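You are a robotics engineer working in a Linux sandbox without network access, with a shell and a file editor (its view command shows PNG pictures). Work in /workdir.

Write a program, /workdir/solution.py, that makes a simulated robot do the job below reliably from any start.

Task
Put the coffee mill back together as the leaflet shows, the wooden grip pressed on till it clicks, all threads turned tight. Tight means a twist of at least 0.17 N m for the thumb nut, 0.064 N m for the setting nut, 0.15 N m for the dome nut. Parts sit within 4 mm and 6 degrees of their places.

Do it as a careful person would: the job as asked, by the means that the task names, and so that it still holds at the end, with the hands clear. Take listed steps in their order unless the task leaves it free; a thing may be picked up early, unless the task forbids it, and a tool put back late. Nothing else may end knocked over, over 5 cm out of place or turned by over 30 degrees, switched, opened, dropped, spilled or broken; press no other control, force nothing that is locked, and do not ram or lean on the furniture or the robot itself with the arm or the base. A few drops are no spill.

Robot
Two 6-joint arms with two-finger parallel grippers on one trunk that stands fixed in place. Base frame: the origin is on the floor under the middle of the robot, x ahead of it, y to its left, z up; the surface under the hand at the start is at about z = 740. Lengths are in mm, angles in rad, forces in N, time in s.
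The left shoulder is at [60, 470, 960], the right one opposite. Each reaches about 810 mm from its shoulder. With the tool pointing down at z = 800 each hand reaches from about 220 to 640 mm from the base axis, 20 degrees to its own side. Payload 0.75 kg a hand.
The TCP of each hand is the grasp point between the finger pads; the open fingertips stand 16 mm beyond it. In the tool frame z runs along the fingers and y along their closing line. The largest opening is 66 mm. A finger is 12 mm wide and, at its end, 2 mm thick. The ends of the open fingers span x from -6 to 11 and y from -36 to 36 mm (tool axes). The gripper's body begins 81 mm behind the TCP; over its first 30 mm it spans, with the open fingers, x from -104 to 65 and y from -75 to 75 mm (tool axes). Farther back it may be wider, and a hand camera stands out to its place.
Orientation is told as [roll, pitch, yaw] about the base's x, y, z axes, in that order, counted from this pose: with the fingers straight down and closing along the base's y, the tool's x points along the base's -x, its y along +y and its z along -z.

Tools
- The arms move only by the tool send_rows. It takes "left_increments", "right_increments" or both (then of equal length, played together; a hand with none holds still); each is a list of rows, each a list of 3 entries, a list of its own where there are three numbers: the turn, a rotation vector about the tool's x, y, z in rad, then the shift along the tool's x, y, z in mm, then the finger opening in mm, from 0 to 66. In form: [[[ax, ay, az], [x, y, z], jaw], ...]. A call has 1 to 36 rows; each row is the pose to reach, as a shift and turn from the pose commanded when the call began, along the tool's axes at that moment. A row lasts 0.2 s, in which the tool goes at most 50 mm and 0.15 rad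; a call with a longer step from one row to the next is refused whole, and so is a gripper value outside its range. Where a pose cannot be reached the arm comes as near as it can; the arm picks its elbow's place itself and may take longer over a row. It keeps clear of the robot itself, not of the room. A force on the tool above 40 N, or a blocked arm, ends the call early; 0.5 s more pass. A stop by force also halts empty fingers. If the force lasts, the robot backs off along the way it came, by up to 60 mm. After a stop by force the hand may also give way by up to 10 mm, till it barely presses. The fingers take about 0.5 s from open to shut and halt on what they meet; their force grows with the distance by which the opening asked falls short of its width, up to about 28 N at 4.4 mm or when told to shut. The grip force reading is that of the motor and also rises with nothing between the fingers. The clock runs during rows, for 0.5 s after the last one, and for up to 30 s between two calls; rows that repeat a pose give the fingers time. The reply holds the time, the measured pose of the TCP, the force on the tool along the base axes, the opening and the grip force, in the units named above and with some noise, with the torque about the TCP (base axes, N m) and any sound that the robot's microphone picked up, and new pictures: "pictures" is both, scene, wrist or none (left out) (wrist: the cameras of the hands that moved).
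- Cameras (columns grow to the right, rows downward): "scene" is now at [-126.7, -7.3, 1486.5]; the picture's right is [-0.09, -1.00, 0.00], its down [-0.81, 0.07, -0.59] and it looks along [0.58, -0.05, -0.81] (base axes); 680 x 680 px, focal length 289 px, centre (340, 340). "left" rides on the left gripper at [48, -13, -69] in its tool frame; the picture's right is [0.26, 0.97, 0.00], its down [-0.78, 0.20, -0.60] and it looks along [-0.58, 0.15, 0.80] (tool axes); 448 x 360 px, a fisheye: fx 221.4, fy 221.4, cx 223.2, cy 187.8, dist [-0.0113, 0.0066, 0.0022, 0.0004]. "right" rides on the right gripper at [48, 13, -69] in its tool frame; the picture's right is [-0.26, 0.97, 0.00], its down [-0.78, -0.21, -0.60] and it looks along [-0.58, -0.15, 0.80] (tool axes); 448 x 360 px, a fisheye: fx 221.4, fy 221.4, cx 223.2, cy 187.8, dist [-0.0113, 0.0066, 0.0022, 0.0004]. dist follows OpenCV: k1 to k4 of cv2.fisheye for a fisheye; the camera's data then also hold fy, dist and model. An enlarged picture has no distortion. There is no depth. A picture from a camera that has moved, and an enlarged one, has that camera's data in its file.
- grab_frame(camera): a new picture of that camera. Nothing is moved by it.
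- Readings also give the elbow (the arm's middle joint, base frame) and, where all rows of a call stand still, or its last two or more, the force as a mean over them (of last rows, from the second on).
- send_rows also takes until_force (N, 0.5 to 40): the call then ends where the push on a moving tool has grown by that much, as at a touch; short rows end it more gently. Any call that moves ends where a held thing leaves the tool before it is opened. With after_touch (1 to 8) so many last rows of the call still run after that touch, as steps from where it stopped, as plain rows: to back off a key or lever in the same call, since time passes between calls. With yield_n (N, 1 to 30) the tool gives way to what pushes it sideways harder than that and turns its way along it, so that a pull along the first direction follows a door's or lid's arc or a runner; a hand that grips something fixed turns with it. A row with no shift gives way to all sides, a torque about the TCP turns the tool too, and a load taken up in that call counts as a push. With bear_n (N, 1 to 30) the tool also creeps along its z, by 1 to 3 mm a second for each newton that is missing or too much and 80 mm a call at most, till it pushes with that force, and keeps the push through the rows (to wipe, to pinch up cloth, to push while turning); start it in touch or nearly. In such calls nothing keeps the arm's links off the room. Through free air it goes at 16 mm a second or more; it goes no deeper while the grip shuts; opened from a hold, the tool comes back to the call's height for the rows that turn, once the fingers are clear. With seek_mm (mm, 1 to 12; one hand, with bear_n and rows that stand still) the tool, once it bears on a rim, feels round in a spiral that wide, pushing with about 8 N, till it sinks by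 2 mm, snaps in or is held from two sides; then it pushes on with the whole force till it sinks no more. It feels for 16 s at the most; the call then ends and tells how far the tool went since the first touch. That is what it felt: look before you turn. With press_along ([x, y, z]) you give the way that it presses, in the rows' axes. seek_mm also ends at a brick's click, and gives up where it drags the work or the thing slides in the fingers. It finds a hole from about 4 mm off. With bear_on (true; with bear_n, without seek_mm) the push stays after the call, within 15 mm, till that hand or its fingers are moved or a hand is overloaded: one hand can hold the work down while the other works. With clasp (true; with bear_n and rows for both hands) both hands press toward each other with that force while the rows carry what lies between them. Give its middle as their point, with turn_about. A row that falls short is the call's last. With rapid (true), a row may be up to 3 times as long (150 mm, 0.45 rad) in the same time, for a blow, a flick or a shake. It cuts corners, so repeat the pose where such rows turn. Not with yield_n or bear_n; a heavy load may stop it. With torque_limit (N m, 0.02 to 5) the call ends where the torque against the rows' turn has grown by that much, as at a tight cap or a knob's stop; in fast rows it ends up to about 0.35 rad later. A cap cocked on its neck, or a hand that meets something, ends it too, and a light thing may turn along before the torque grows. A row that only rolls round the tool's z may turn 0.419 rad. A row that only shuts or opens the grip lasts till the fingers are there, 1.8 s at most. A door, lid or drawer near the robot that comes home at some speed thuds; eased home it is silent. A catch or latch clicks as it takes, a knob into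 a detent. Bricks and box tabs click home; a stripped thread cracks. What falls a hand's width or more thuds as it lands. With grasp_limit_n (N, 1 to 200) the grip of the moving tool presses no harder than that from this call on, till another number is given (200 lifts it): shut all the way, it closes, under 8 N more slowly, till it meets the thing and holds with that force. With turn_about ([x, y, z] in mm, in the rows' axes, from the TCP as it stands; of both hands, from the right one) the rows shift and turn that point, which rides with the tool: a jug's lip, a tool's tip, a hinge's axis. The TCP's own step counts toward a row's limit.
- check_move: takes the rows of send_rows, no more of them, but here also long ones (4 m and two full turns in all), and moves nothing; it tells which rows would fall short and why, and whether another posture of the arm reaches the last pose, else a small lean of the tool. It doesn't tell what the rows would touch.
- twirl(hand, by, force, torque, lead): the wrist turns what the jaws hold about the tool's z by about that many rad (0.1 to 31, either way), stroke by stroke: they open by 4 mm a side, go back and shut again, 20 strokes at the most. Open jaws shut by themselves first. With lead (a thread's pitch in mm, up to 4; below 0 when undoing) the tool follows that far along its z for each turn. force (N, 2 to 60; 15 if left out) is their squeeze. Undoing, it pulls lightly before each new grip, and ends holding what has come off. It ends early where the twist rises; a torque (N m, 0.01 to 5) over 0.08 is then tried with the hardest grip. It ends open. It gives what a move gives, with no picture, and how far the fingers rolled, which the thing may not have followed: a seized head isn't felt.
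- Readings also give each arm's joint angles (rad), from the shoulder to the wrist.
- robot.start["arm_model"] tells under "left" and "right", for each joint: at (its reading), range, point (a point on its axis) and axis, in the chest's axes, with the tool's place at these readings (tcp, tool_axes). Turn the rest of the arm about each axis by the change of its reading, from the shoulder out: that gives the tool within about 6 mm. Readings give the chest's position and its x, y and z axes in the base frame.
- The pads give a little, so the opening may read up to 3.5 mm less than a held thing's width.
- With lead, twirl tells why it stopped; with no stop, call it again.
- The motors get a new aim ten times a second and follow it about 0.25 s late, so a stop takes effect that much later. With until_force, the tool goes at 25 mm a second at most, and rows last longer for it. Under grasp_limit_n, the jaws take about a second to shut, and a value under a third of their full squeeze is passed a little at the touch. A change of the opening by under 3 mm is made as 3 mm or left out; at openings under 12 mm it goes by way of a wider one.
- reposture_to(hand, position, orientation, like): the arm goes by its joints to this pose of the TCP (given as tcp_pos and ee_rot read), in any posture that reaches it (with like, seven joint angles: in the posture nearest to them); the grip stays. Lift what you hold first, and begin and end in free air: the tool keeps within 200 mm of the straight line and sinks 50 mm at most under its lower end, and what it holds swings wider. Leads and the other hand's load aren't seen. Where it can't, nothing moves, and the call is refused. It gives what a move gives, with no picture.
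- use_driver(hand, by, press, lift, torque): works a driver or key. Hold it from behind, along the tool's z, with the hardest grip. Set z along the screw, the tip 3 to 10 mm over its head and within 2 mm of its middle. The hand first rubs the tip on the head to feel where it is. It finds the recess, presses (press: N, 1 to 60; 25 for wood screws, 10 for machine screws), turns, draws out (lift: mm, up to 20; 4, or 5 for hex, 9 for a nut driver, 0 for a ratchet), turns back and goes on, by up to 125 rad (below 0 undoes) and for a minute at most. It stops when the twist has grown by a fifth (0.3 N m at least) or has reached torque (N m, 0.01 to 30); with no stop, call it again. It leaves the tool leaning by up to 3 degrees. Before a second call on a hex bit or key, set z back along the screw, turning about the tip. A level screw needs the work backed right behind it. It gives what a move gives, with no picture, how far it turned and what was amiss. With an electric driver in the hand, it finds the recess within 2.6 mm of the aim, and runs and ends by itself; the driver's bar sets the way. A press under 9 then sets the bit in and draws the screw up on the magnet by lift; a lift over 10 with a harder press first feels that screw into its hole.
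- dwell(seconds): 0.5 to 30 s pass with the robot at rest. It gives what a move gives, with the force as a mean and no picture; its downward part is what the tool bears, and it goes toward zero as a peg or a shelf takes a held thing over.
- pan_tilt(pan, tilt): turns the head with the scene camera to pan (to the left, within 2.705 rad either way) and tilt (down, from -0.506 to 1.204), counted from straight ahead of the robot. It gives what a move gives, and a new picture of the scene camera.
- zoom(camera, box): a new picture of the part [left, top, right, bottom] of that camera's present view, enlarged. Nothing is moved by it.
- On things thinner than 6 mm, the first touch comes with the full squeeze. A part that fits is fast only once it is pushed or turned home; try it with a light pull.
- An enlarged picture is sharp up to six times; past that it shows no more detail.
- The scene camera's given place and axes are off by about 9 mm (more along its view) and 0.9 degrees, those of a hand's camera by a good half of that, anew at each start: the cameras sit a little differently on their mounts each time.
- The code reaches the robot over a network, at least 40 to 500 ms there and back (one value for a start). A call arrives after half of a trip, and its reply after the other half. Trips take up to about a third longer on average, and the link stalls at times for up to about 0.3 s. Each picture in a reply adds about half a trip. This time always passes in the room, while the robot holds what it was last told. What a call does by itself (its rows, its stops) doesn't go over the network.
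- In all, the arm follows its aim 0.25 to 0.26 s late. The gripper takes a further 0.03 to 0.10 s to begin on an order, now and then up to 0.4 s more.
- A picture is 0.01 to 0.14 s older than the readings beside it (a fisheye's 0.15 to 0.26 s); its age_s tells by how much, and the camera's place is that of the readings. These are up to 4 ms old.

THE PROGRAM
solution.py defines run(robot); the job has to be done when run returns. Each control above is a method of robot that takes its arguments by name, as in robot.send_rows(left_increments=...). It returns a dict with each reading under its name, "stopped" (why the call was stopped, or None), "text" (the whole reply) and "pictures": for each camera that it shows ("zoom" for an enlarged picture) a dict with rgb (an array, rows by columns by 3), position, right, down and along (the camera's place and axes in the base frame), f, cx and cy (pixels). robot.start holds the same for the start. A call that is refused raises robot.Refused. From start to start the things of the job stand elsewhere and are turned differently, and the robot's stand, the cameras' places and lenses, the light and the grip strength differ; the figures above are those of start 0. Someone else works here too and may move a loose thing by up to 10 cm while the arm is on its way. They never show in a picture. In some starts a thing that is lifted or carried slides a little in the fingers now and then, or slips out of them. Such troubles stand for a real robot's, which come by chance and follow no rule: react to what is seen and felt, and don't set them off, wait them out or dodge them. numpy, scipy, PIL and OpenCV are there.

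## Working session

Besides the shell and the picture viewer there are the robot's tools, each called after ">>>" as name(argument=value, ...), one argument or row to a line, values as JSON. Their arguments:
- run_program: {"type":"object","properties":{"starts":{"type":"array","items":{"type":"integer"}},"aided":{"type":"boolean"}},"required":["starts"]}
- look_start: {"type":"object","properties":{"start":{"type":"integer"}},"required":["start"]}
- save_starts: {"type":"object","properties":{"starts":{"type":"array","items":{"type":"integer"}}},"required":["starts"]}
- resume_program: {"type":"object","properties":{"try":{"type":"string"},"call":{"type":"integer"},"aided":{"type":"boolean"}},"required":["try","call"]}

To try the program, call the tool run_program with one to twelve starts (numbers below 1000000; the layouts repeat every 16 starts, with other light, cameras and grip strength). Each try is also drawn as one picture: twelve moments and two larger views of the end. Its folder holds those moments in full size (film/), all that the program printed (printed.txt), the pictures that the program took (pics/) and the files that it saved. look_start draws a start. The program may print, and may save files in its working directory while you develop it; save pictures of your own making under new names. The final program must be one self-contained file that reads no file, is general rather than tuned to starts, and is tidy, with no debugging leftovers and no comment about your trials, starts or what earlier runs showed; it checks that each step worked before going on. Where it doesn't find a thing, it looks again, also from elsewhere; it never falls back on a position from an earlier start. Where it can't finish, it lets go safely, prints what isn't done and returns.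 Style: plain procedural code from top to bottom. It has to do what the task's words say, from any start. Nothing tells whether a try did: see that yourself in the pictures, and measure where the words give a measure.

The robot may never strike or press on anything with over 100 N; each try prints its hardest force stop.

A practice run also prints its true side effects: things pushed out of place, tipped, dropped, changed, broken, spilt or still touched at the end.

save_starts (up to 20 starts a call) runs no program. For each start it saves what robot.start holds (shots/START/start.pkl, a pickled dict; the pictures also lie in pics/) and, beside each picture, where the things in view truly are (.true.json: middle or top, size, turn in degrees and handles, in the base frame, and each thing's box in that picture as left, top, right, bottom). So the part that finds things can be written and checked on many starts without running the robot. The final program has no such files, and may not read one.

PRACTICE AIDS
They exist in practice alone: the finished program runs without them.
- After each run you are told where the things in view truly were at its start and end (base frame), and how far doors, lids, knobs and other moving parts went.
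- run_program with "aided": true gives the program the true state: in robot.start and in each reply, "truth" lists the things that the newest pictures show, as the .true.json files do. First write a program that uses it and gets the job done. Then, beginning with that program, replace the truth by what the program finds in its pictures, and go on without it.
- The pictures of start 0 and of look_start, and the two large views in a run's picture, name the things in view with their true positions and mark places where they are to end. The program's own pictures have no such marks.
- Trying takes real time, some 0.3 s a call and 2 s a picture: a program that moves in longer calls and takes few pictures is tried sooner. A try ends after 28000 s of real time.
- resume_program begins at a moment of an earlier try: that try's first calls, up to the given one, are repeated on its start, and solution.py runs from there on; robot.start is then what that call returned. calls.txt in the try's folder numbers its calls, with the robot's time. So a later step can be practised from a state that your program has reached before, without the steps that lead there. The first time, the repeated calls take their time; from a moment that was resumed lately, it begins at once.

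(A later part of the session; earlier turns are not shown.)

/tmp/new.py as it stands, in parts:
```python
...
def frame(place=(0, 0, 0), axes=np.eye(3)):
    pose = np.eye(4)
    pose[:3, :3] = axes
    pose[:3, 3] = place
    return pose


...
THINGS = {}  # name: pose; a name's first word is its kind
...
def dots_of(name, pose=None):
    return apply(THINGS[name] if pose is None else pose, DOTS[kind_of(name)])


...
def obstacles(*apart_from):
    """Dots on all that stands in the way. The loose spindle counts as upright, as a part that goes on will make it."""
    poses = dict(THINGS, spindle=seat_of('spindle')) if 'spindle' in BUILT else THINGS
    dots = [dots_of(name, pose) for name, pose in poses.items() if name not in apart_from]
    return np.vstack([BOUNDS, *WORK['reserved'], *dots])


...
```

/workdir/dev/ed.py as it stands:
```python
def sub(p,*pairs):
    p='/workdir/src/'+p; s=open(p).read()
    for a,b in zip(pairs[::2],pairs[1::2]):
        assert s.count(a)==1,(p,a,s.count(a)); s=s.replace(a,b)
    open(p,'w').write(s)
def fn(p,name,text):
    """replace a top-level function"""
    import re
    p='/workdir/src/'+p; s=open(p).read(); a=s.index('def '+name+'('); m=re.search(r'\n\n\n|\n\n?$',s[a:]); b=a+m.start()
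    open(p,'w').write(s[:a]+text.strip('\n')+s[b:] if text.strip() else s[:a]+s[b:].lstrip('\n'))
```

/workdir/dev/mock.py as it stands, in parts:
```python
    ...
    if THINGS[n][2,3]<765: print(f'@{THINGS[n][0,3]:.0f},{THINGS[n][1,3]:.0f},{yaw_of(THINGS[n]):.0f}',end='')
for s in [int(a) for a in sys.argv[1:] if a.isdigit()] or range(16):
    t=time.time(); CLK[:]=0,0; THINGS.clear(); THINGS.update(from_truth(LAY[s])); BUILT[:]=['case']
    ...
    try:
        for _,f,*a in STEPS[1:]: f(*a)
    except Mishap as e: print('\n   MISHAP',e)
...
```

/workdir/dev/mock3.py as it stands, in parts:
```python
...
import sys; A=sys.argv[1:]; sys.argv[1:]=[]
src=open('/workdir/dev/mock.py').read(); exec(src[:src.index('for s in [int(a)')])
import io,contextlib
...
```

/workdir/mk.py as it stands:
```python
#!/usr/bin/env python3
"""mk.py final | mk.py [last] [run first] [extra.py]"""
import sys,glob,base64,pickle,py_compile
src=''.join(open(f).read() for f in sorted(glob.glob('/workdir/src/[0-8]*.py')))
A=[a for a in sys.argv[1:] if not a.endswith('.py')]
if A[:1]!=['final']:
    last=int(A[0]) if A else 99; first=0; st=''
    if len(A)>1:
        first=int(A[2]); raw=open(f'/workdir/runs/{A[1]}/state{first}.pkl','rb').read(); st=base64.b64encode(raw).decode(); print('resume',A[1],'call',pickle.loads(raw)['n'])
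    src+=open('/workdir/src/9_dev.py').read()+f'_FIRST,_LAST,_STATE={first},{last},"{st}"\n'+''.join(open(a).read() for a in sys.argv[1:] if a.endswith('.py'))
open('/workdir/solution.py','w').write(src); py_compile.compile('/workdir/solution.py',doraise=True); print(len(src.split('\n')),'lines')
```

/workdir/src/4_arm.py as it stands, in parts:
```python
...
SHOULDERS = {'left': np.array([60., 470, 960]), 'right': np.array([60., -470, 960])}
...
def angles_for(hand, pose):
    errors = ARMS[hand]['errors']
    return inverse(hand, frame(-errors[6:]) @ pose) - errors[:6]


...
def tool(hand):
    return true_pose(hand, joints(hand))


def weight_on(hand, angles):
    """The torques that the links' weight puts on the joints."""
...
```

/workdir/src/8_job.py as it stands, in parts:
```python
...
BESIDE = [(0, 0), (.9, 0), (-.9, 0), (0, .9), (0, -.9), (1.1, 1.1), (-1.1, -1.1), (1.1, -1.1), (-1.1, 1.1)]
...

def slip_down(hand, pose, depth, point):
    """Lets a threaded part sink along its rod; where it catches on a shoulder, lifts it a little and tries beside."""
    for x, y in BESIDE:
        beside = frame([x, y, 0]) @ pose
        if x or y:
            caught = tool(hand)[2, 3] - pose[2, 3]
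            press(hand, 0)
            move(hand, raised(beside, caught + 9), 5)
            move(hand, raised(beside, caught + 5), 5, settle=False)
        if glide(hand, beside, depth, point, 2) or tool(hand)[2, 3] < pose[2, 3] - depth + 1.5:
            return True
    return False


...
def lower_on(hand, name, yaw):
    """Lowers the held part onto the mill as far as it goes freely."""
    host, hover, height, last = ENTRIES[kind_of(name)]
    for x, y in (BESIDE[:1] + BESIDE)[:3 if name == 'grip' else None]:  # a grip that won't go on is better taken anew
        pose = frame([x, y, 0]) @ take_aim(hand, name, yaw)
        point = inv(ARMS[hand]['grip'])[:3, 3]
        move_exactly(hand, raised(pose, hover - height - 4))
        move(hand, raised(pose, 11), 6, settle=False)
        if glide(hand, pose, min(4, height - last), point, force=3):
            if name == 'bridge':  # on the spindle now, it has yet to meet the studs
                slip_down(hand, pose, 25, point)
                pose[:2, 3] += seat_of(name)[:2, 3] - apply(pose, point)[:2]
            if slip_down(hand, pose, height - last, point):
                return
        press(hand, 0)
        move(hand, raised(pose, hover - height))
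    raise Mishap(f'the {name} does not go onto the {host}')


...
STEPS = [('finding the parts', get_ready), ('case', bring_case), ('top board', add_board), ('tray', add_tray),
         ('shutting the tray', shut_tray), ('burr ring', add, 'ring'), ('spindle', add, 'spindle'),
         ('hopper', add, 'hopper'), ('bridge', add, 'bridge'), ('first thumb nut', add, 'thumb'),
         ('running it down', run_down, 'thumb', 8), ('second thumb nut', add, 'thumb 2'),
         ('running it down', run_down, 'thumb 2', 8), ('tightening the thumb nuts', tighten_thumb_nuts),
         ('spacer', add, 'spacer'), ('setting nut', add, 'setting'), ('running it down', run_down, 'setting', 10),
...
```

```bash
cd /workdir && for r in 053_start37 057_start50 057_start51 058_start21 058_start16; do echo "== $r"; awk '/load.* grip /{f=1} f' runs/$r/log.txt | grep -v -E "^ +[xy] |NEWS" | cut -c1-230 | head -$([ $r = 058_start21 ] && echo 34 || echo 17); done
```

```text
== 053_start37
[1543 2746s] load 0.71/134 [-0.7 -0.6  0.9 -1.  -5.8 -0.1] grip [301.6 -41.9 936.8] y92 ERR[ 1.4  2.2 -1.2] dy0.0 t13.3/13
[1544 2746s] mill [ 5.3  1.  -3.8  0.  -0.7 -0.1] cas 0.50/9 boa 0.88/148 tra 0.00/0 rin 0.78/53 spi 0.27/6 hop 0.84/123 bri 0.74/14 thu 0.33/4 thu 0.00/0 spa 0.00/0 set 0.00/0 cra 0.75/157 col 0.00/0 dom 0.00/0
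[1544 2746s]    . case [263.    6.1 739.9] y91 ERR[ 1.  -0.1 -0.1] dy0.8 t0.2/0
[1544 2746s]    . spindle [262.6   5.7 809.9] y32 ERR[-0.1  0.  -0.6] dy0.0 t0.7/0
[1544 2746s]    . dome [262.5   5.6 915.4] y7 ERR[-0.5  0.6  0. ] dy0.0 t0.2/0
[1544 2746s]    . crank [264.1   7.7 894. ] y27 ERR[ 1.2  2.2 -2.3] dy0.4 t4.5/0
[1559 2767s] glide False 4 
     z [10.2  8.7  7.4  6.7  5.7  5.   4.8  3.2  2.5  1.9  1.6  1.4  1.1  0.8] 
     F [ 1.6  2.1  1.5  1.6  1.   3.   2.9  4.5  5.6  8.6  9.8 11.  10.4 12.6]
[1561 2771s] vantage [-9. 18.  0.] [290.8 -47.7 975.2] az107/t-2
[1563 2773s] load 0.74/147 [ 0.8 -0.2 -1.3 -7.3  6.  -2.7] grip [287.9 -49.8 940.3] y95 ERR[ 0.6  0.5 -0.4] dy0.0 t6.4/6
[1563 2773s] MISHAP the grip has tipped in the fingers
[1576 2799s] glide False 1 
     z [ 9.2  6.   2.  -0.1 -0.3 -0.2 -0.2] 
     F [ 2.1  0.9  1.5  2.9  6.6  8.2 10.9]
[1576 2799s] let_go [ 592.4 -336.7  773.6] az12/t0 w 25.7
[1580 2805s] locate right True 0.75/152 moved [-0.5  0.1 -0.8] grip [ 592.1 -338.6  739.2] y-0 ERR[ 2.1  1.4 -1.3] dy0.0 t0.0/0
== 057_start50
[2324 2854s] load 0.69/148 [ 1.7 -0.5  0.9 -0.2  0.6  1.2] grip [291.8  -7.4 943.1] y96 ERR[ 1.6  4.7 -0.5] dy-0.0 t6.4/7
[2325 2854s] mill [ 5.7 -1.6 -7.  -0.8  0.6  0. ] cas 0.42/7 boa 0.80/208 tra 0.00/0 rin 0.70/66 spi 0.40/25 hop 0.72/134 bri 0.79/23 thu 0.71/19 thu 0.00/0 spa 0.00/0 set 0.00/0 cra 0.22/162 col 0.00/0 dom 0.00/0
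[2325 2854s]    . case [245.7  39.1 739.3] y85 ERR[ 2.1  3.1 -0.6] dy0.4 t0.9/0
[2325 2854s]    . spindle [246.5  39.9 809.3] y38 ERR[ 2.2  3.1 -1.2] dy-0.0 t0.3/0
[2325 2854s]    . dome [247.4  41.7 914.8] y-68 ERR[ 3.5  4.8 -0.5] dy0.9 t0.9/0
[2325 2854s]    . crank [249.3  42.3 893.1] y39 ERR[ 9.1  8.4 -1.2] dy7.1 t7.1/0
[2344 2872s] glide True 4 at0 [ 0.1 -0.3  0.2] end [-0.  -0.4 -5.3  0.5]
[2348 2875s] glide True 9.7 at0 [-0.  -0.4 -5.3] end [ -0.3  -0.5 -12.8  -0.4]
[2348 2875s] let_go [303.5 -14.2 935.4] az113/t-0 w 26.4
[2352 2880s] mill [ 1.8  1.4  0.5  0.9 -0.8 -0.4] cas 0.22/4 boa 0.59/194 tra 0.00/0 rin 0.35/26 spi 0.14/17 hop 0.79/107 bri 0.73/59 thu 0.86/68 thu 0.00/0 spa 0.00/0 set 0.62/27 cra 0.35/92 col 0.57/9 dom 0.85/42 gri 0.22/68
[2352 2880s]    . case [247.5  40.5 739.8] y85 ERR[ 2.8  3.3 -0.1] dy0.1 t0.5/0
[2352 2880s]    . spindle [246.5  40.2 809.8] y38 ERR[ 0.1  2.4 -0.7] dy0.0 t2.6/0
[2352 2880s]    . grip [299.  -22.1 901.1] y96 ERR[-100.   -39.9  166.6] dy-0.0 t3.2/76
[2354 2882s] mill [-1.1 -0.6  0.2 -0.1  0.3  0.3] cas 0.17/1 boa 0.82/193 tra 0.00/0 rin 0.59/56 spi 0.00/7 hop 0.83/143 bri 0.72/75 thu 0.88/63 thu 0.72/20 spa 0.00/0 set 0.71/43 cra 0.44/72 col 0.29/2 dom 0.87/64 gri 0.38/60
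[2354 2882s]    . case [246.4  39.9 740. ] y85 ERR[2.1 2.8 0. ] dy0.4 t0.2/0
[2354 2882s]    . spindle [245.9  39.8 810. ] y38 ERR[ 1.7  2.7 -0.5] dy0.0 t0.2/0
[2354 2882s]    . grip [305.1 -15.9 906.9] y97 ERR[-94.7 -33.3 172.4] dy-0.0 t2.1/76
== 057_start51
[2014 2679s] load 0.82/169 [ 3.9 -0.2 -3.6  0.2  1.3  1.6] grip [301.  -12.3 930.8] y95 ERR[-4.5 -3.5 -3. ] dy-0.0 t11.0/13
[2015 2679s] mill [ 2.7 -4.8 -5.5 -0.8 -0.4 -0. ] cas 0.25/7 boa 0.87/151 tra 0.00/0 rin 0.79/68 spi 0.45/6 hop 0.83/139 bri 0.85/69 thu 0.00/0 thu 0.64/9 spa 0.17/1 set 0.38/3 cra 0.28/184 col 0.00/0 dom 0.00/0
[2015 2679s]    . case [251.8  35.1 736.1] y100 ERR[-3.4 -5.2 -3.8] dy-1.0 t0.5/0
[2015 2679s]    . spindle [252.   35.9 806.1] y54 ERR[-3.3 -4.3 -4.4] dy-0.0 t1.0/0
[2015 2679s]    . dome [251.3  36.7 911.6] y-130 ERR[-4.7 -4.2 -3.8] dy-0.8 t0.5/0
[2015 2679s]    . crank [249.6  36.4 889.8] y35 ERR[ -4.1  -4.7 -10.4] dy3.9 t9.9/0
[2025 2690s] glide False 4 
     z [14.1 13.3 12.5 12.3 11.9 11.7 11.4 11.2 11. ] 
     F [ 4.7  6.3  8.1  9.6 11.6 11.8 11.1 12.9 12.3]
[2027 2694s] vantage [ 0. 18.  0.] [298.8 -11.6 959.4] az113/t10
[2029 2695s] load 0.77/160 [-0.3 -0.2 -0.1 -0.1  0.6  0.9] grip [298.2 -13.1 925.6] y95 ERR[-4.6 -3.1 -2.2] dy-0.0 t9.2/11
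[2030 2695s] mill [-0.5  0.   0.9  0.1  0.3  0.2] cas 0.45/6 boa 0.81/171 tra 0.00/0 rin 0.77/55 spi 0.41/12 hop 0.87/115 bri 0.69/30 thu 0.00/0 thu 0.44/4 spa 0.00/0 set 0.00/0 cra 0.69/138 col 0.00/0 dom 0.00/0
[2030 2695s]    . case [251.3  35.2 737. ] y100 ERR[-3.5 -5.3 -2.9] dy-0.8 t0.5/0
[2030 2695s]    . spindle [251.3  35.9 807. ] y54 ERR[-3.  -3.4 -3.5] dy0.0 t1.0/3
[2030 2695s]    . dome [251.5  36.7 912.5] y-130 ERR[-5.4 -1.2 -2.8] dy-3.7 t0.5/3
[2030 2695s]    . crank [252.   37.5 891.3] y33 ERR[-4.6 -2.2 -4.2] dy-1.3 t4.5/3
[2045 2711s] glide True 4 at0 [-0.1 -0.3  0.1] end [-0.3 -0.3 -5.6  0.6]
== 058_start21
[1899 2434s] load 0.70/141 [ 1.8 -0.6 -0.9 -0.9 -1.9  0.6] grip [328.9 -34.1 948.7] y48 ERR[ 2.7 -5.2 -1.8] dy-0.0 t3.6/9
[1900 2434s] mill [ 3.5 -2.2 -3.2 -0.4 -0.5  0. ] cas 0.33/4 boa 0.61/127 tra 0.00/0 rin 0.81/72 spi 0.60/15 hop 0.89/108 bri 0.76/44 thu 0.79/23 thu 0.00/0 spa 0.00/0 set 0.66/30 cra 0.83/204 col 0.00/0 dom 0.00/0
[1900 2434s]    . case [266.7  12.3 739.6] y89 ERR[ 2.  -5.6 -0.3] dy-0.6 t0.2/0
[1900 2434s]    . spindle [267.2  13.  809.6] y31 ERR[ 2.3 -5.1 -0.9] dy-0.0 t2.3/0
[1900 2434s]    . dome [266.7  12.6 915.1] y21 ERR[-0.3 -6.4 -0.3] dy-0.5 t0.2/0
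[1900 2434s]    . crank [269.1  15.3 892.1] y33 ERR[ 0.7 -5.3 -2. ] dy-1.1 t5.6/0
[1918 2451s] glide False 4 
     z [10.5  8.7  8.1  6.5  3.9  2.7  1.8  1.6  0.2  0.  -0.  -0.1 -0.3 -0.5] 
     F [1.1 2.6 2.7 1.6 2.  2.5 3.5 3.4 3.1 4.3 4.6 4.6 7.1 7. ]
[1920 2455s] vantage [ 9. 18.  0.] [318.9 -33.5 976.3] az64/t3
[1922 2457s] load 0.68/125 [  0.3   0.2  -1.4   4.2 -19.6   1. ] grip [320.7 -36.1 943.2] y49 ERR[ 2.3 -5.5 -1.4] dy0.0 t6.0/7
[1923 2457s] mill [-0.  -0.4  0.2 -0.1 -0.  -0. ] cas 0.25/3 boa 0.75/120 tra 0.00/0 rin 0.70/56 spi 0.75/15 hop 0.90/95 bri 0.66/30 thu 0.00/0 thu 0.00/0 spa 0.00/0 set 0.17/7 cra 0.76/223 col 0.00/0 dom 0.00/0
[1923 2457s]    . case [266.7  11.9 739.8] y89 ERR[ 1.9 -5.9 -0.1] dy-0.7 t0.2/0
[1923 2457s]    . spindle [267.   12.4 809.9] y31 ERR[ 0.6 -4.9 -0.7] dy-0.0 t0.9/2
[1923 2457s]    . dome [267.1  12.2 915.3] y20 ERR[-0.9 -3.7 -0. ] dy-2.5 t0.2/2
[1923 2457s]    . crank [268.5  11.9 894.2] y35 ERR[ 1.  -4.9  0.6] dy-0.6 t5.1/2
[1938 2472s] glide False 4 
     z [ 8.7  6.2  5.1  2.6  2.1  0.5 -1.  -1.3 -1.3 -1.5 -1.5 -1.7 -1.9] 
     F [-0.3  1.3  0.8  1.3  2.2  0.9  1.5  4.4  6.   6.9  7.2  9.   8.4]
[1940 2476s] vantage [27.  9.  0.] [347.5 -38.9 976.8] az63/t-6
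[1942 2477s] load 0.67/124 [ -0.8   0.8   0.1   0.6 -11.7   0.6] grip [343.7 -40.9 947. ] y48 ERR[ 2.  -4.9 -1.5] dy0.0 t4.2/13
[1943 2477s] mill [ 0.6  0.1  0.5 -0.2 -0.2 -0.2] cas 0.00/0 boa 0.61/121 tra 0.00/0 rin 0.77/73 spi 0.50/5 hop 0.90/106 bri 0.62/29 thu 0.00/0 thu 0.00/0 spa 0.00/0 set 0.27/21 cra 0.87/160 col 0.00/0 dom 0.00/0
[1943 2477s]    . case [267.2  12.  740.3] y89 ERR[ 2.3 -5.6  0.4] dy-0.9 t0.3/0
[1943 2477s]    . spindle [267.3  12.6 810.3] y31 ERR[ 1.4 -4.8 -0.2] dy-0.0 t0.7/3
[1943 2477s]    . dome [267.3  13.  915.8] y20 ERR[-0.7 -2.9  0.4] dy-3.7 t0.3/3
[1943 2477s]    . crank [269.3  13.1 892.8] y36 ERR[ 1.3 -5.2 -1.4] dy-1.2 t2.7/3
[1961 2496s] glide False 4 
     z [ 9.2  8.2  6.4  4.5  4.   2.4  0.9  0.5  0.4  0.   0.  -0.1 -0.7 -1. ] 
     F [ 1.7  1.3  1.8  0.1  1.9  1.2  1.6  1.3  1.8  3.5  6.4  6.  11.6 11.1]
[1963 2499s] vantage [18. 18.  0.] [336.1 -32.9 975.2] az63/t-2
[1965 2501s] load 0.71/128 [ 0.9 -0.3 -0.6  1.4 -3.1  0.6] grip [336.8 -34.8 941.7] y48 ERR[ 3.1 -5.4 -1.9] dy0.0 t5.5/10
[1966 2501s] mill [-0.3 -0.7  0.4 -0.  -0.1 -0.1] cas 0.44/4 boa 0.70/121 tra 0.00/0 rin 0.75/60 spi 0.53/12 hop 0.89/100 bri 0.80/36 thu 0.62/11 thu 0.00/0 spa 0.00/0 set 0.23/17 cra 0.84/207 col 0.00/0 dom 0.00/0
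[1966 2501s]    . case [266.9  11.4 740.7] y89 ERR[ 1.8 -6.2  0.7] dy-1.0 t0.4/0
[1966 2501s]    . spindle [267.   12.1 810.7] y31 ERR[-0.1 -4.7  0.2] dy0.0 t1.2/3
== 058_start16
[2078 3371s] load 0.81/167 [-0.2 -0.8 -1.7  0.1  0.3 -0.3] grip [285.4  10.6 947.4] y61 ERR[ 4.5  3.6 -3.1] dy-0.0 t0.2/1
[2079 3371s] mill [ 3.5 -0.1 -4.6 -0.  -0.4 -0.4] cas 0.17/1 boa 0.81/105 tra 0.00/0 rin 0.85/56 spi 0.81/27 hop 0.94/98 bri 0.81/48 thu 0.69/11 thu 0.00/0 spa 0.00/0 set 0.75/27 cra 0.75/219 col 0.44/4 dom 0.40/5
[2079 3371s]    . case [247.8  64.6 736.8] y97 ERR[ 4.8  3.9 -3.2] dy0.1 t0.6/0
[2079 3371s]    . spindle [248.2  64.  806.8] y52 ERR[ 5.2  2.7 -3.8] dy0.0 t1.6/0
[2079 3371s]    . dome [246.8  62.9 912.3] y44 ERR[ 2.7  2.8 -3.1] dy-2.2 t0.6/0
[2079 3371s]    . crank [248.6  63.4 891.1] y29 ERR[ 4.3  3.8 -1.3] dy-0.8 t4.4/0
[2094 3390s] glide True 4 at0 [-0.3  0.5  0.8] end [ 0.3  0.3 -5.   1.5]
[2097 3394s] glide True 9.7 at0 [ 0.3  0.3 -5. ] end [ -0.   -0.5 -10.6   1.8]
[2097 3394s] let_go [289.8  -2.7 938.9] az75/t8 w 26.5
[2101 3400s] mill [-0.6 -0.8  0.9 -0.2  0.2 -0. ] cas 0.56/11 boa 0.87/116 tra 0.00/0 rin 0.83/53 spi 0.82/23 hop 0.92/115 bri 0.84/84 thu 0.87/56 thu 0.50/7 spa 0.00/0 set 0.72/24 cra 0.75/50 col 0.00/0 dom 0.00/0 gri 0.82/73
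[2101 3400s]    . case [247.3  63.9 737.6] y97 ERR[ 4.5  3.4 -2.3] dy0.1 t0.4/0
[2101 3400s]    . spindle [248.1  63.3 807.6] y52 ERR[ 5.4  3.  -2.9] dy-0.0 t1.3/0
[2101 3400s]    . grip [288.1  -6.6 898.7] y60 ERR[ 4.7  3.2 -2.8] dy-0.0 t3.0/0
[2101 3400s] ======== step 24 pressing the grip on cpu 77
[2103 3409s] crank 0.62/306 [ 1.3  0.8  1.8 -0.6  0.9 -0.5] crank [251.4  65.  893.3] y30 ERR[ 7.1  4.  -0.4] dy-0.1 t0.6/0
[2111 3429s] ======== step 25 clearing the hands cpu 77
```

```bash
cd /workdir && python3 - <<'E'
exec(open('dev/ed.py').read())
sub('8_job.py','''def slip_down(hand, pose, depth, point):''','''def slip_down(hand, pose, depth, point, offsets=BESIDE):''',
'''    for x, y in BESIDE:
        beside =''','''    for x, y in offsets:
        beside =''',
'''    for x, y in (BESIDE[:1] + BESIDE)[:3 if name == 'grip' else None]:  # a grip that won't go on is better taken anew
''','''    offsets = BESIDE[:1] if name == 'grip' else BESIDE  # feeling about would tip the grip and lean the spindle
    for x, y in BESIDE[:1] + offsets:
''','''slip_down(hand, pose, height - last, point):''','''slip_down(hand, pose, height - last, point, offsets):''')
E
cat src/3_find.py
```

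```text
# ---------------------------------------------------------------- finding the parts

THINGS = {}  # name: pose; a name's first word is its kind
TINTS = {'case': (.2, -.19), 'board': (.13, -.02), 'tray': (.06, -.24), 'hopper': (.87, .11), 'ring': (-.21, .29),
         'bridge': (-.25, .33), 'crank': (-.25, .33), 'spindle': (-.04, .02), 'setting': (-.23, .31),
         'thumb': (-.02, -.53), 'dome': (-.17, .21), 'grip': (.04, -.24), 'spacer': (-.17, .12), 'collar': (0, -.55)}
SYMMETRY = {'case': 1, 'tray': 1, 'crank': 1, 'board': 2, 'bridge': 2, 'rest': 2}  # all other parts are round
FLATS = {'thumb': 12, 'setting': 10, 'dome': 8}
ROLLS = {'case': (), 'board': (), 'rest': (), 'tray': (90, -90, 180), 'ring': (73, 180), 'spindle': (96,),
         'hopper': (68, 180), 'bridge': (90,), 'thumb': (90, 180), 'spacer': (90,), 'setting': (90,), 'collar': (90,),
         'crank': (90, -90, 180), 'dome': (90, 132, 160), 'grip': (77, 180)}  # how a fallen part may lie rolled
BUILT = ['case']  # the parts that are on the mill
ON_RESTS = 'board', 'bridge', 'crank'
SEATS = {'case': flat(), 'board': flat(z=85), 'tray': flat(-12.5, 0, 9.7), 'ring': flat(z=73), 'spindle': flat(z=70),
         'hopper': flat(z=93), 'bridge': flat(z=125), 'thumb': flat(0, -50, 131), 'thumb 2': flat(0, 50, 131),
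         'spacer': flat(z=131), 'setting': flat(z=143.7), 'crank': flat(z=153.7), 'collar': flat(z=167.6),
         'dome': flat(z=175.5), 'grip': flat(-70.8, -37.7, 159)}
PLAY = {kind: (aside, aside, up, lean, lean, yaw) for kind, (aside, up, lean, yaw) in {  # in mm and degrees
    'case': (1.2, .1, .02, 1), 'board': (.6, .1, .1, .6), 'tray': (20, .2, .2, 2), 'ring': (.8, .15, .2, 0),
    'spindle': (1, .2, 2, 0), 'hopper': (1.2, .2, .3, 0), 'bridge': (.6, .3, .4, .6), 'thumb': (1, 4, .3, 8),
    'spacer': (1, .3, 1, 0), 'setting': (1, 4, 1, 8), 'crank': (1.2, .7, 5, 4), 'collar': (1.5, 1, 4, 0),
    'dome': (1.5, 4, 1.5, 8), 'grip': (1, 4, 2, 0), 'clamped crank': (1.2, .7, .8, 4)}.items()}
# What each part goes onto, and how high above its seat it hovers, meets that thing and is let go.
ENTRIES = {'board': ('case', 88, 58.5, 2.5), 'ring': ('board', 50, 19.5, 7), 'spindle': ('ring', 58, 28, 2.5),
           'hopper': ('ring', 105, 5, 2.5), 'bridge': ('spindle', 86, 58, 3), 'thumb': ('case', 42, 12.5, 7),
           'spacer': ('spindle', 80, 52, 4), 'setting': ('spindle', 68, 39.5, 8), 'crank': ('spindle', 58, 29.5, 2.5),
           'collar': ('spindle', 44, 15.5, 3), 'dome': ('spindle', 36, 9, 8), 'grip': ('crank', 46, 15.7, 6)}


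def kind_of(name):
    return name.split()[0]


def surface_dots(shape, spacing=4):
    dots = [shape['corners']]
    for a, b, c in shape['corners'][shape['faces']]:
        count = int(1.5 * norm([a - b, b - c, c - a], axis=1).max() / spacing) + 1
        i, j = np.tril_indices(count + 1)
        dots.append(a + np.outer(i, b - a) / count + np.outer(j, c - b) / count)
    dots = np.vstack(dots)
    if shape is SHAPES['board']:
        dots = dots[norm(dots[:, :2], axis=1) > 20]
    return dots[np.unique(np.round(dots / spacing), axis=0, return_index=True)[1]]


DOTS = {kind: surface_dots(shape) for kind, shape in SHAPES.items()}
FINGER_DOTS = {side: surface_dots(shape) for side, shape in FINGERS.items()}


def dots_of(name, pose=None):
    return apply(THINGS[name] if pose is None else pose, DOTS[kind_of(name)])


def middle_of(name, pose=None):
    return dots_of(name, pose).mean(0)


def size_of(name):
    return np.ptp(DOTS[kind_of(name)], axis=0).max()


def part(name, spread=(0, 0, 0, 0, 0, 0), pose=None):
    return piece(THINGS[name] if pose is None else pose, [(SHAPES[kind_of(name)], np.eye(4))], spread)


def bystanders(place, *apart_from):
    """The known things near a place, as pieces that only block the sight."""
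    return [part(name) for name, pose in THINGS.items()
            if name not in apart_from and norm(pose[:2, 3] - place[:2]) < 190]


def grounded(name, axes):
    """The pose with these axes in which a part touches the table, with its middle over the origin."""
    dots = dots_of(name, frame(axes=axes))
    return frame([*-dots.mean(0)[:2], TABLE - dots[:, 2].min() + DOTS[kind_of(name)][:, 2].min()], axes)


def stance(name, roll=0):
    """How a part lies when it is rolled over by some degrees: about its long side, or onto one of its flats."""
    kind = kind_of(name)
    onto_flat = turn([0, 0, np.pi / FLATS[kind] if kind in FLATS else 0])
    return grounded(name, turn(np.radians([roll, 0, 0] if kind == 'tray' else [0, roll, 0])) @ onto_flat)


def directions(name, roll=0, reach=180):
    """The yaws at which a part in a stance looks different."""
    kind = kind_of(name)
    if kind in SYMMETRY:  # from above the case's front looks like its back, but a fall never turns it that far
        return span(min(reach, 88 if kind == 'case' else 180 / SYMMETRY[kind]), 4)
    if roll % 180:
        return span(180, 4 if kind == 'spindle' else 10)
    return span(min(reach, 180 / FLATS.get(kind, np.inf)), 6)


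def stances(name, roll=0, height=0, reach=180):
    """A stance in all directions that look different from afar."""
    yaws = directions(name, roll, reach * (kind_of(name) not in FLATS))
    return [flat(0, 0, height, yaw) @ stance(name, roll) for yaw in yaws]


def loose_spread(name, pose, aside, up):
    """How far a part on the table may be from its supposed pose."""
    askew = tilt_of(pose) > 1
    return aside, aside, up + askew, 3 * askew, 3 * askew, 6 * (askew or kind_of(name) in {**SYMMETRY, **FLATS})


def tint_of(name, pose):
    """The spindle mirrors the table only while it stands."""
    return np.float32(TINTS['dome' if name == 'spindle' and tilt_of(pose) > 45 else kind_of(name)])


def likely_places(view, name, pose, places):
    """The places where the part's middle would show in the picture, in its colour and not on a known thing."""
    kind, tint = kind_of(name), tint_of(name, pose)
    middles = apply(inv(eye(view)), places + middle_of(name, pose))
    places, middles = places[in_picture(view, middles)], middles[in_picture(view, middles)]
    if not len(places):
        return places
    alike = silhouette(view, [part(other) for other in THINGS if other != name]) == 0
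    if norm(tint) > .1:
        alike &= norm(tints(view) - tint, axis=2) < .6 * norm(tint)
    width = int(np.ptp(DOTS[kind][:, 0]) * view['f'] / np.median(middles[:, 2])) + 1
    at = pixel(view, middles).astype(int)
    return places[cv2.blur(alike.astype(np.float32), (width, width))[at[:, 1], at[:, 0]] > .12]


def search(views, name, poses, around=(465, -80), reach=(260, 480), decoys=()):
    """Looks for a part in any of the poses all over an area. Gives a score from 0 to 1 and the best pose."""
    kind = kind_of(name)
    step = 3 if np.ptp(DOTS[kind][:, 0]) > 60 else 2
    area = grid(around[0] + span(reach[0], step), around[1] + span(reach[1], step), [0])
    for decoy in decoys:
        area = area[norm(area[:, :2] - decoy[:2], axis=1) > 18]
    hits = []
    for view in views:
        places = likely_places(view, name, poses[0], area)
        for pose in poses if len(places) else ():
            middle = np.median(places[::7], 0)
            trial = part(name, (1, 1, 0, 0, 0, 0), frame(middle) @ pose)
            scores = agreement(view, *outline(dict(view, screens=()), [trial], 3, False)[0],
                               (places - middle) @ eye(view)[:3, :3])
            for _ in range(3):
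                best = scores.argmax()
                hits.append((scores[best], frame(places[best]) @ pose, view))
                scores[norm(places - places[best], axis=1) < 6] = -1
    results = [(0, None)]
    for _, pose, view in sorted(hits, key=lambda hit: -hit[0])[:5]:
        trial = part(name, loose_spread(name, pose, 3, 0), pose)
        fit([view], [trial, *bystanders(pose[:3, 3], name)], (3, 2))
        inside = tints(view)[cv2.erode(silhouette(view, [trial]), None) > 0]
        taken = any(norm(middle_of(other) - middle_of(name, trial['pose'])) < 10 for other in SEATS
                    if other != name and other in THINGS)
        if len(inside) and not taken:
            off_colour = norm(np.median(inside, 0) - tint_of(name, pose))
            results.append((trial['score'] - max(0, off_colour - .1), trial['pose']))
    return max(results, key=lambda result: result[0])


def search_any_way_up(views, name, *area, decoys):
    ways = [(0, 0), (0, 10)] + [(roll, 0) for roll in ROLLS[kind_of(name)]]
    as_last = flat(yaw=yaw_of(THINGS[name]))
    return max((search(views, name, as_last @ stances(name, *way), *area, decoys=decoys) for way in ways),
               key=lambda found: found[0])


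def match(view, name, pose, shifts, turns):
    """Fits a loose part to a close picture, from the best of some shifts and of some turns about its middle."""
    within = frame(-middle_of(name, pose)) @ pose
    rough = piece(pose @ inv(within), [(SHAPES[kind_of(name)], within)], (1, 1, 1, 1, 1, 1))
    slide(view, rough, [], shifts, turns)
    pose = rough['pose'] @ within
    thing = part(name, loose_spread(name, pose, 3, 2), pose)
    fit([view], [thing, *bystanders(pose[:3, 3], name)])
    thing['score'] += .1 * (name == 'spindle')  # its flanks mirror the table
    return thing


def evidence(thing):
    """By how many the points of a piece's outline that met an edge outnumber those that met none."""
    return (2 * thing['score'] - 1) * thing['seen']


def match_any_way_up(view, name):
    """Fits a part in each of its stances, and in the best two of them as if it leaned on something."""
    spot, scale = flat(*middle_of(name)[:2], 0, yaw_of(THINGS[name])), max(1, size_of(name) / 70)
    shifts = scale * grid(span(20, .8), span(20, .8), (-2, 0, 3, 7, 10))
    fits = [match(view, name, spot @ stance(name, roll), shifts, grid([0], [0], directions(name, roll)))
            for roll in (0, *ROLLS[kind_of(name)])]
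    for thing in sorted(fits, key=evidence)[-2:]:
        sight = unit(middle_of(name, thing['pose']) - eye(view)[:3, 3])
        shifts = scale * grid(span(7, .8), span(7, .8), span(9, 3)) @ [(1, 0, 0), (0, 1, 0), sight]
        leaning = match(view, name, thing['pose'], shifts, grid(span(24, 6), span(24, 6), span(8, 4)))
        fits.append(dict(leaning, doubt=.12))
    return fits


def recognise(views, name):
    """Finds how a part lies from two close pictures, each checking the other. Tells whether they show the part."""
    ways = []
    for first, second in (views, views[::-1]):
        for thing in match_any_way_up(first, name):
            check = match(second, name, thing['pose'], grid(span(7, .7), span(7, .7), [0]), [(0, 0, 0)])
            pose = nudged(thing['pose'], change_to(check['pose'], thing['pose']) / 2)
            under_table = max(0, TABLE - 4 - dots_of(name, pose)[:, 2].min())
            ways.append(((evidence(thing) + evidence(check)) * (1 - thing.get('doubt', 0)) - 10 * under_table, pose))
    weight, pose = max(ways, key=lambda way: way[0])
    if weight > 25:
        THINGS[name] = pose
    return weight > 25
```

```bash
cd /workdir && ./mk.py 26 && head -5 dev/lib.py && python3 - <<'E'
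s=open('/workdir/dev/mock.py').read()
s=s.replace("for _,f,*a in STEPS[1:]: f(*a)","for _,f,*a in STEPS[1:2]: f(*a)")
s=s.replace("for s in [int(a)","""_lc=lift_case
def lift_case(h):
    a=tool(h); _lc(h); d=(tool(h)-a)[:3,3]*[1,1,0]
    load=lambda st: weight_on(h,angles_for(h,frame(st)@a))[1]+6.4*norm((THINGS['case'][:3,3]+st-SHOULDERS[h])[:2])/1000
    print(f' [step {d[:2].round()} load {load(0*d):.2f}->{load(d):.2f} room {cKDTree(obstacles("case")).query(dots_of("case")+d)[0].min():.0f}]',end='')
for s in [int(a)""")
exec(s)
E
```

```text
2302 lines
import glob,pickle,time,sys
for _f in sorted(glob.glob('/workdir/src/[0-8]*.py')): exec(compile(open(_f).read(),_f,'exec'))
np.set_printoptions(precision=2,suppress=True,linewidth=200)
NAMES={'mill case':'case','grounds tray':'tray','top board':'board','burr ring':'ring','burr spindle':'spindle','red hopper':'hopper','iron bridge':'bridge','white spacer':'spacer','mill crank':'crank','brass collar':'collar','thumb nut':'thumb','setting nut':'setting','dome nut':'dome','wooden grip':'grip'}
def from_truth(truth):
== 0 thumb:l:az-4/t-12>az-30/t-12@340,240,-45 case:r:az-1/t35 [step [-16. -16.] load 14.30->13.74 room 30]>az-266/t35@262,48,94
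   sim 104s calls 45 cpu 4
== 1 tray:l:az-6/t-0>az60/t0@318,216,60 case:r:az83/t43 [step [-32. -32.] load 14.85->13.78 room 22]>az-176/t43@262,0,94
   sim 110s calls 45 cpu 5
== 2 thumb 2:l:az-77/t12>az-60/t12@300,180,-15 tray:l:az0/t-12>az60/t-12@438,176,60 case:r:az-6/t35 [step [-24. -32.] load 14.74->13.79 room 8]>az-266/t35@262,-0,94
   sim 153s calls 66 cpu 6
== 3 case:r:az80/t50 [step [-48. -16.] load 14.92->13.76 room 27]>az-176/t50@262,0,94
   sim 57s calls 24 cpu 2
== 4 case:r:az11/t43 [step [-40. -32.] load 15.00->13.76 room 29]>az-266/t43@262,-0,94
   sim 56s calls 23 cpu 2
== 5 case:r:az6/t43 [step [-40. -16.] load 14.79->13.78 room 15]>az-266/t43@262,-0,94
   sim 56s calls 23 cpu 2
== 6 case:r:az-2/t50 [step [-64. -16.] load 15.11->13.68 room 15]>az-266/t50@262,-0,94
   sim 60s calls 24 cpu 2
== 7 tray:r:az-172/t-0>az-180/t0@475,-40,0 case:r:az-4/t43 [step [-40. -24.] load 14.98->13.86 room 7]>az-266/t43@262,-0,94
   sim 112s calls 44 cpu 3
== 8 case:r:az83/t24 [step [-24.  -8.] load 14.37->13.78 room 26]>az-176/t24@262,0,94
   sim 52s calls 23 cpu 2
== 9 thumb:l:az-194/t-0>az-30/t0@340,200,-165 case:r:az-6/t50 [step [-48. -32.] load 15.12->13.76 room 9]>az-266/t50@262,16,94
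   sim 122s calls 46 cpu 5
== 10 tray:l:az13/t-0>az60/t0@318,216,60 case:r:az-6/t43 [step [-32. -24.] load 14.72->13.75 room 44]>az-266/t43@262,-0,94
   sim 111s calls 45 cpu 2
== 11 collar:r:az33/t-0>az30/t-0@380,-280,-15 case:r:az90/t35 [step [-72.  24.] load 14.77->13.69 room 16]>az-176/t35@262,-0,94
   sim 99s calls 44 cpu 5
== 12 tray:l:az34/t-12>az-270/t-12@440,55,90 case:r:az10/t43 [step [-48. -24.] load 15.05->13.77 room 27]>az-266/t43@262,-0,94
   sim 110s calls 45 cpu 6
== 13 case:r:az77/t24 [step [-16. -16.] load 14.26->13.70 room 19]>az-176/t24@262,0,94
   sim 52s calls 23 cpu 1
== 14 case:r:az4/t50 [step [-56. -24.] load 15.19->13.80 room 17]>az-266/t50@262,-0,94
   sim 59s calls 24 cpu 2
== 15 thumb:l:az-165/t-0>az-60/t-0@320,180,105 collar:r:az8/t-0>az45/t-0@440,-100,30 case:r:az8/t35 [step [-32. -16.] load 14.64->13.77 room 10]>az-266/t35@262,-0,94
   sim 156s calls 66 cpu 9
```

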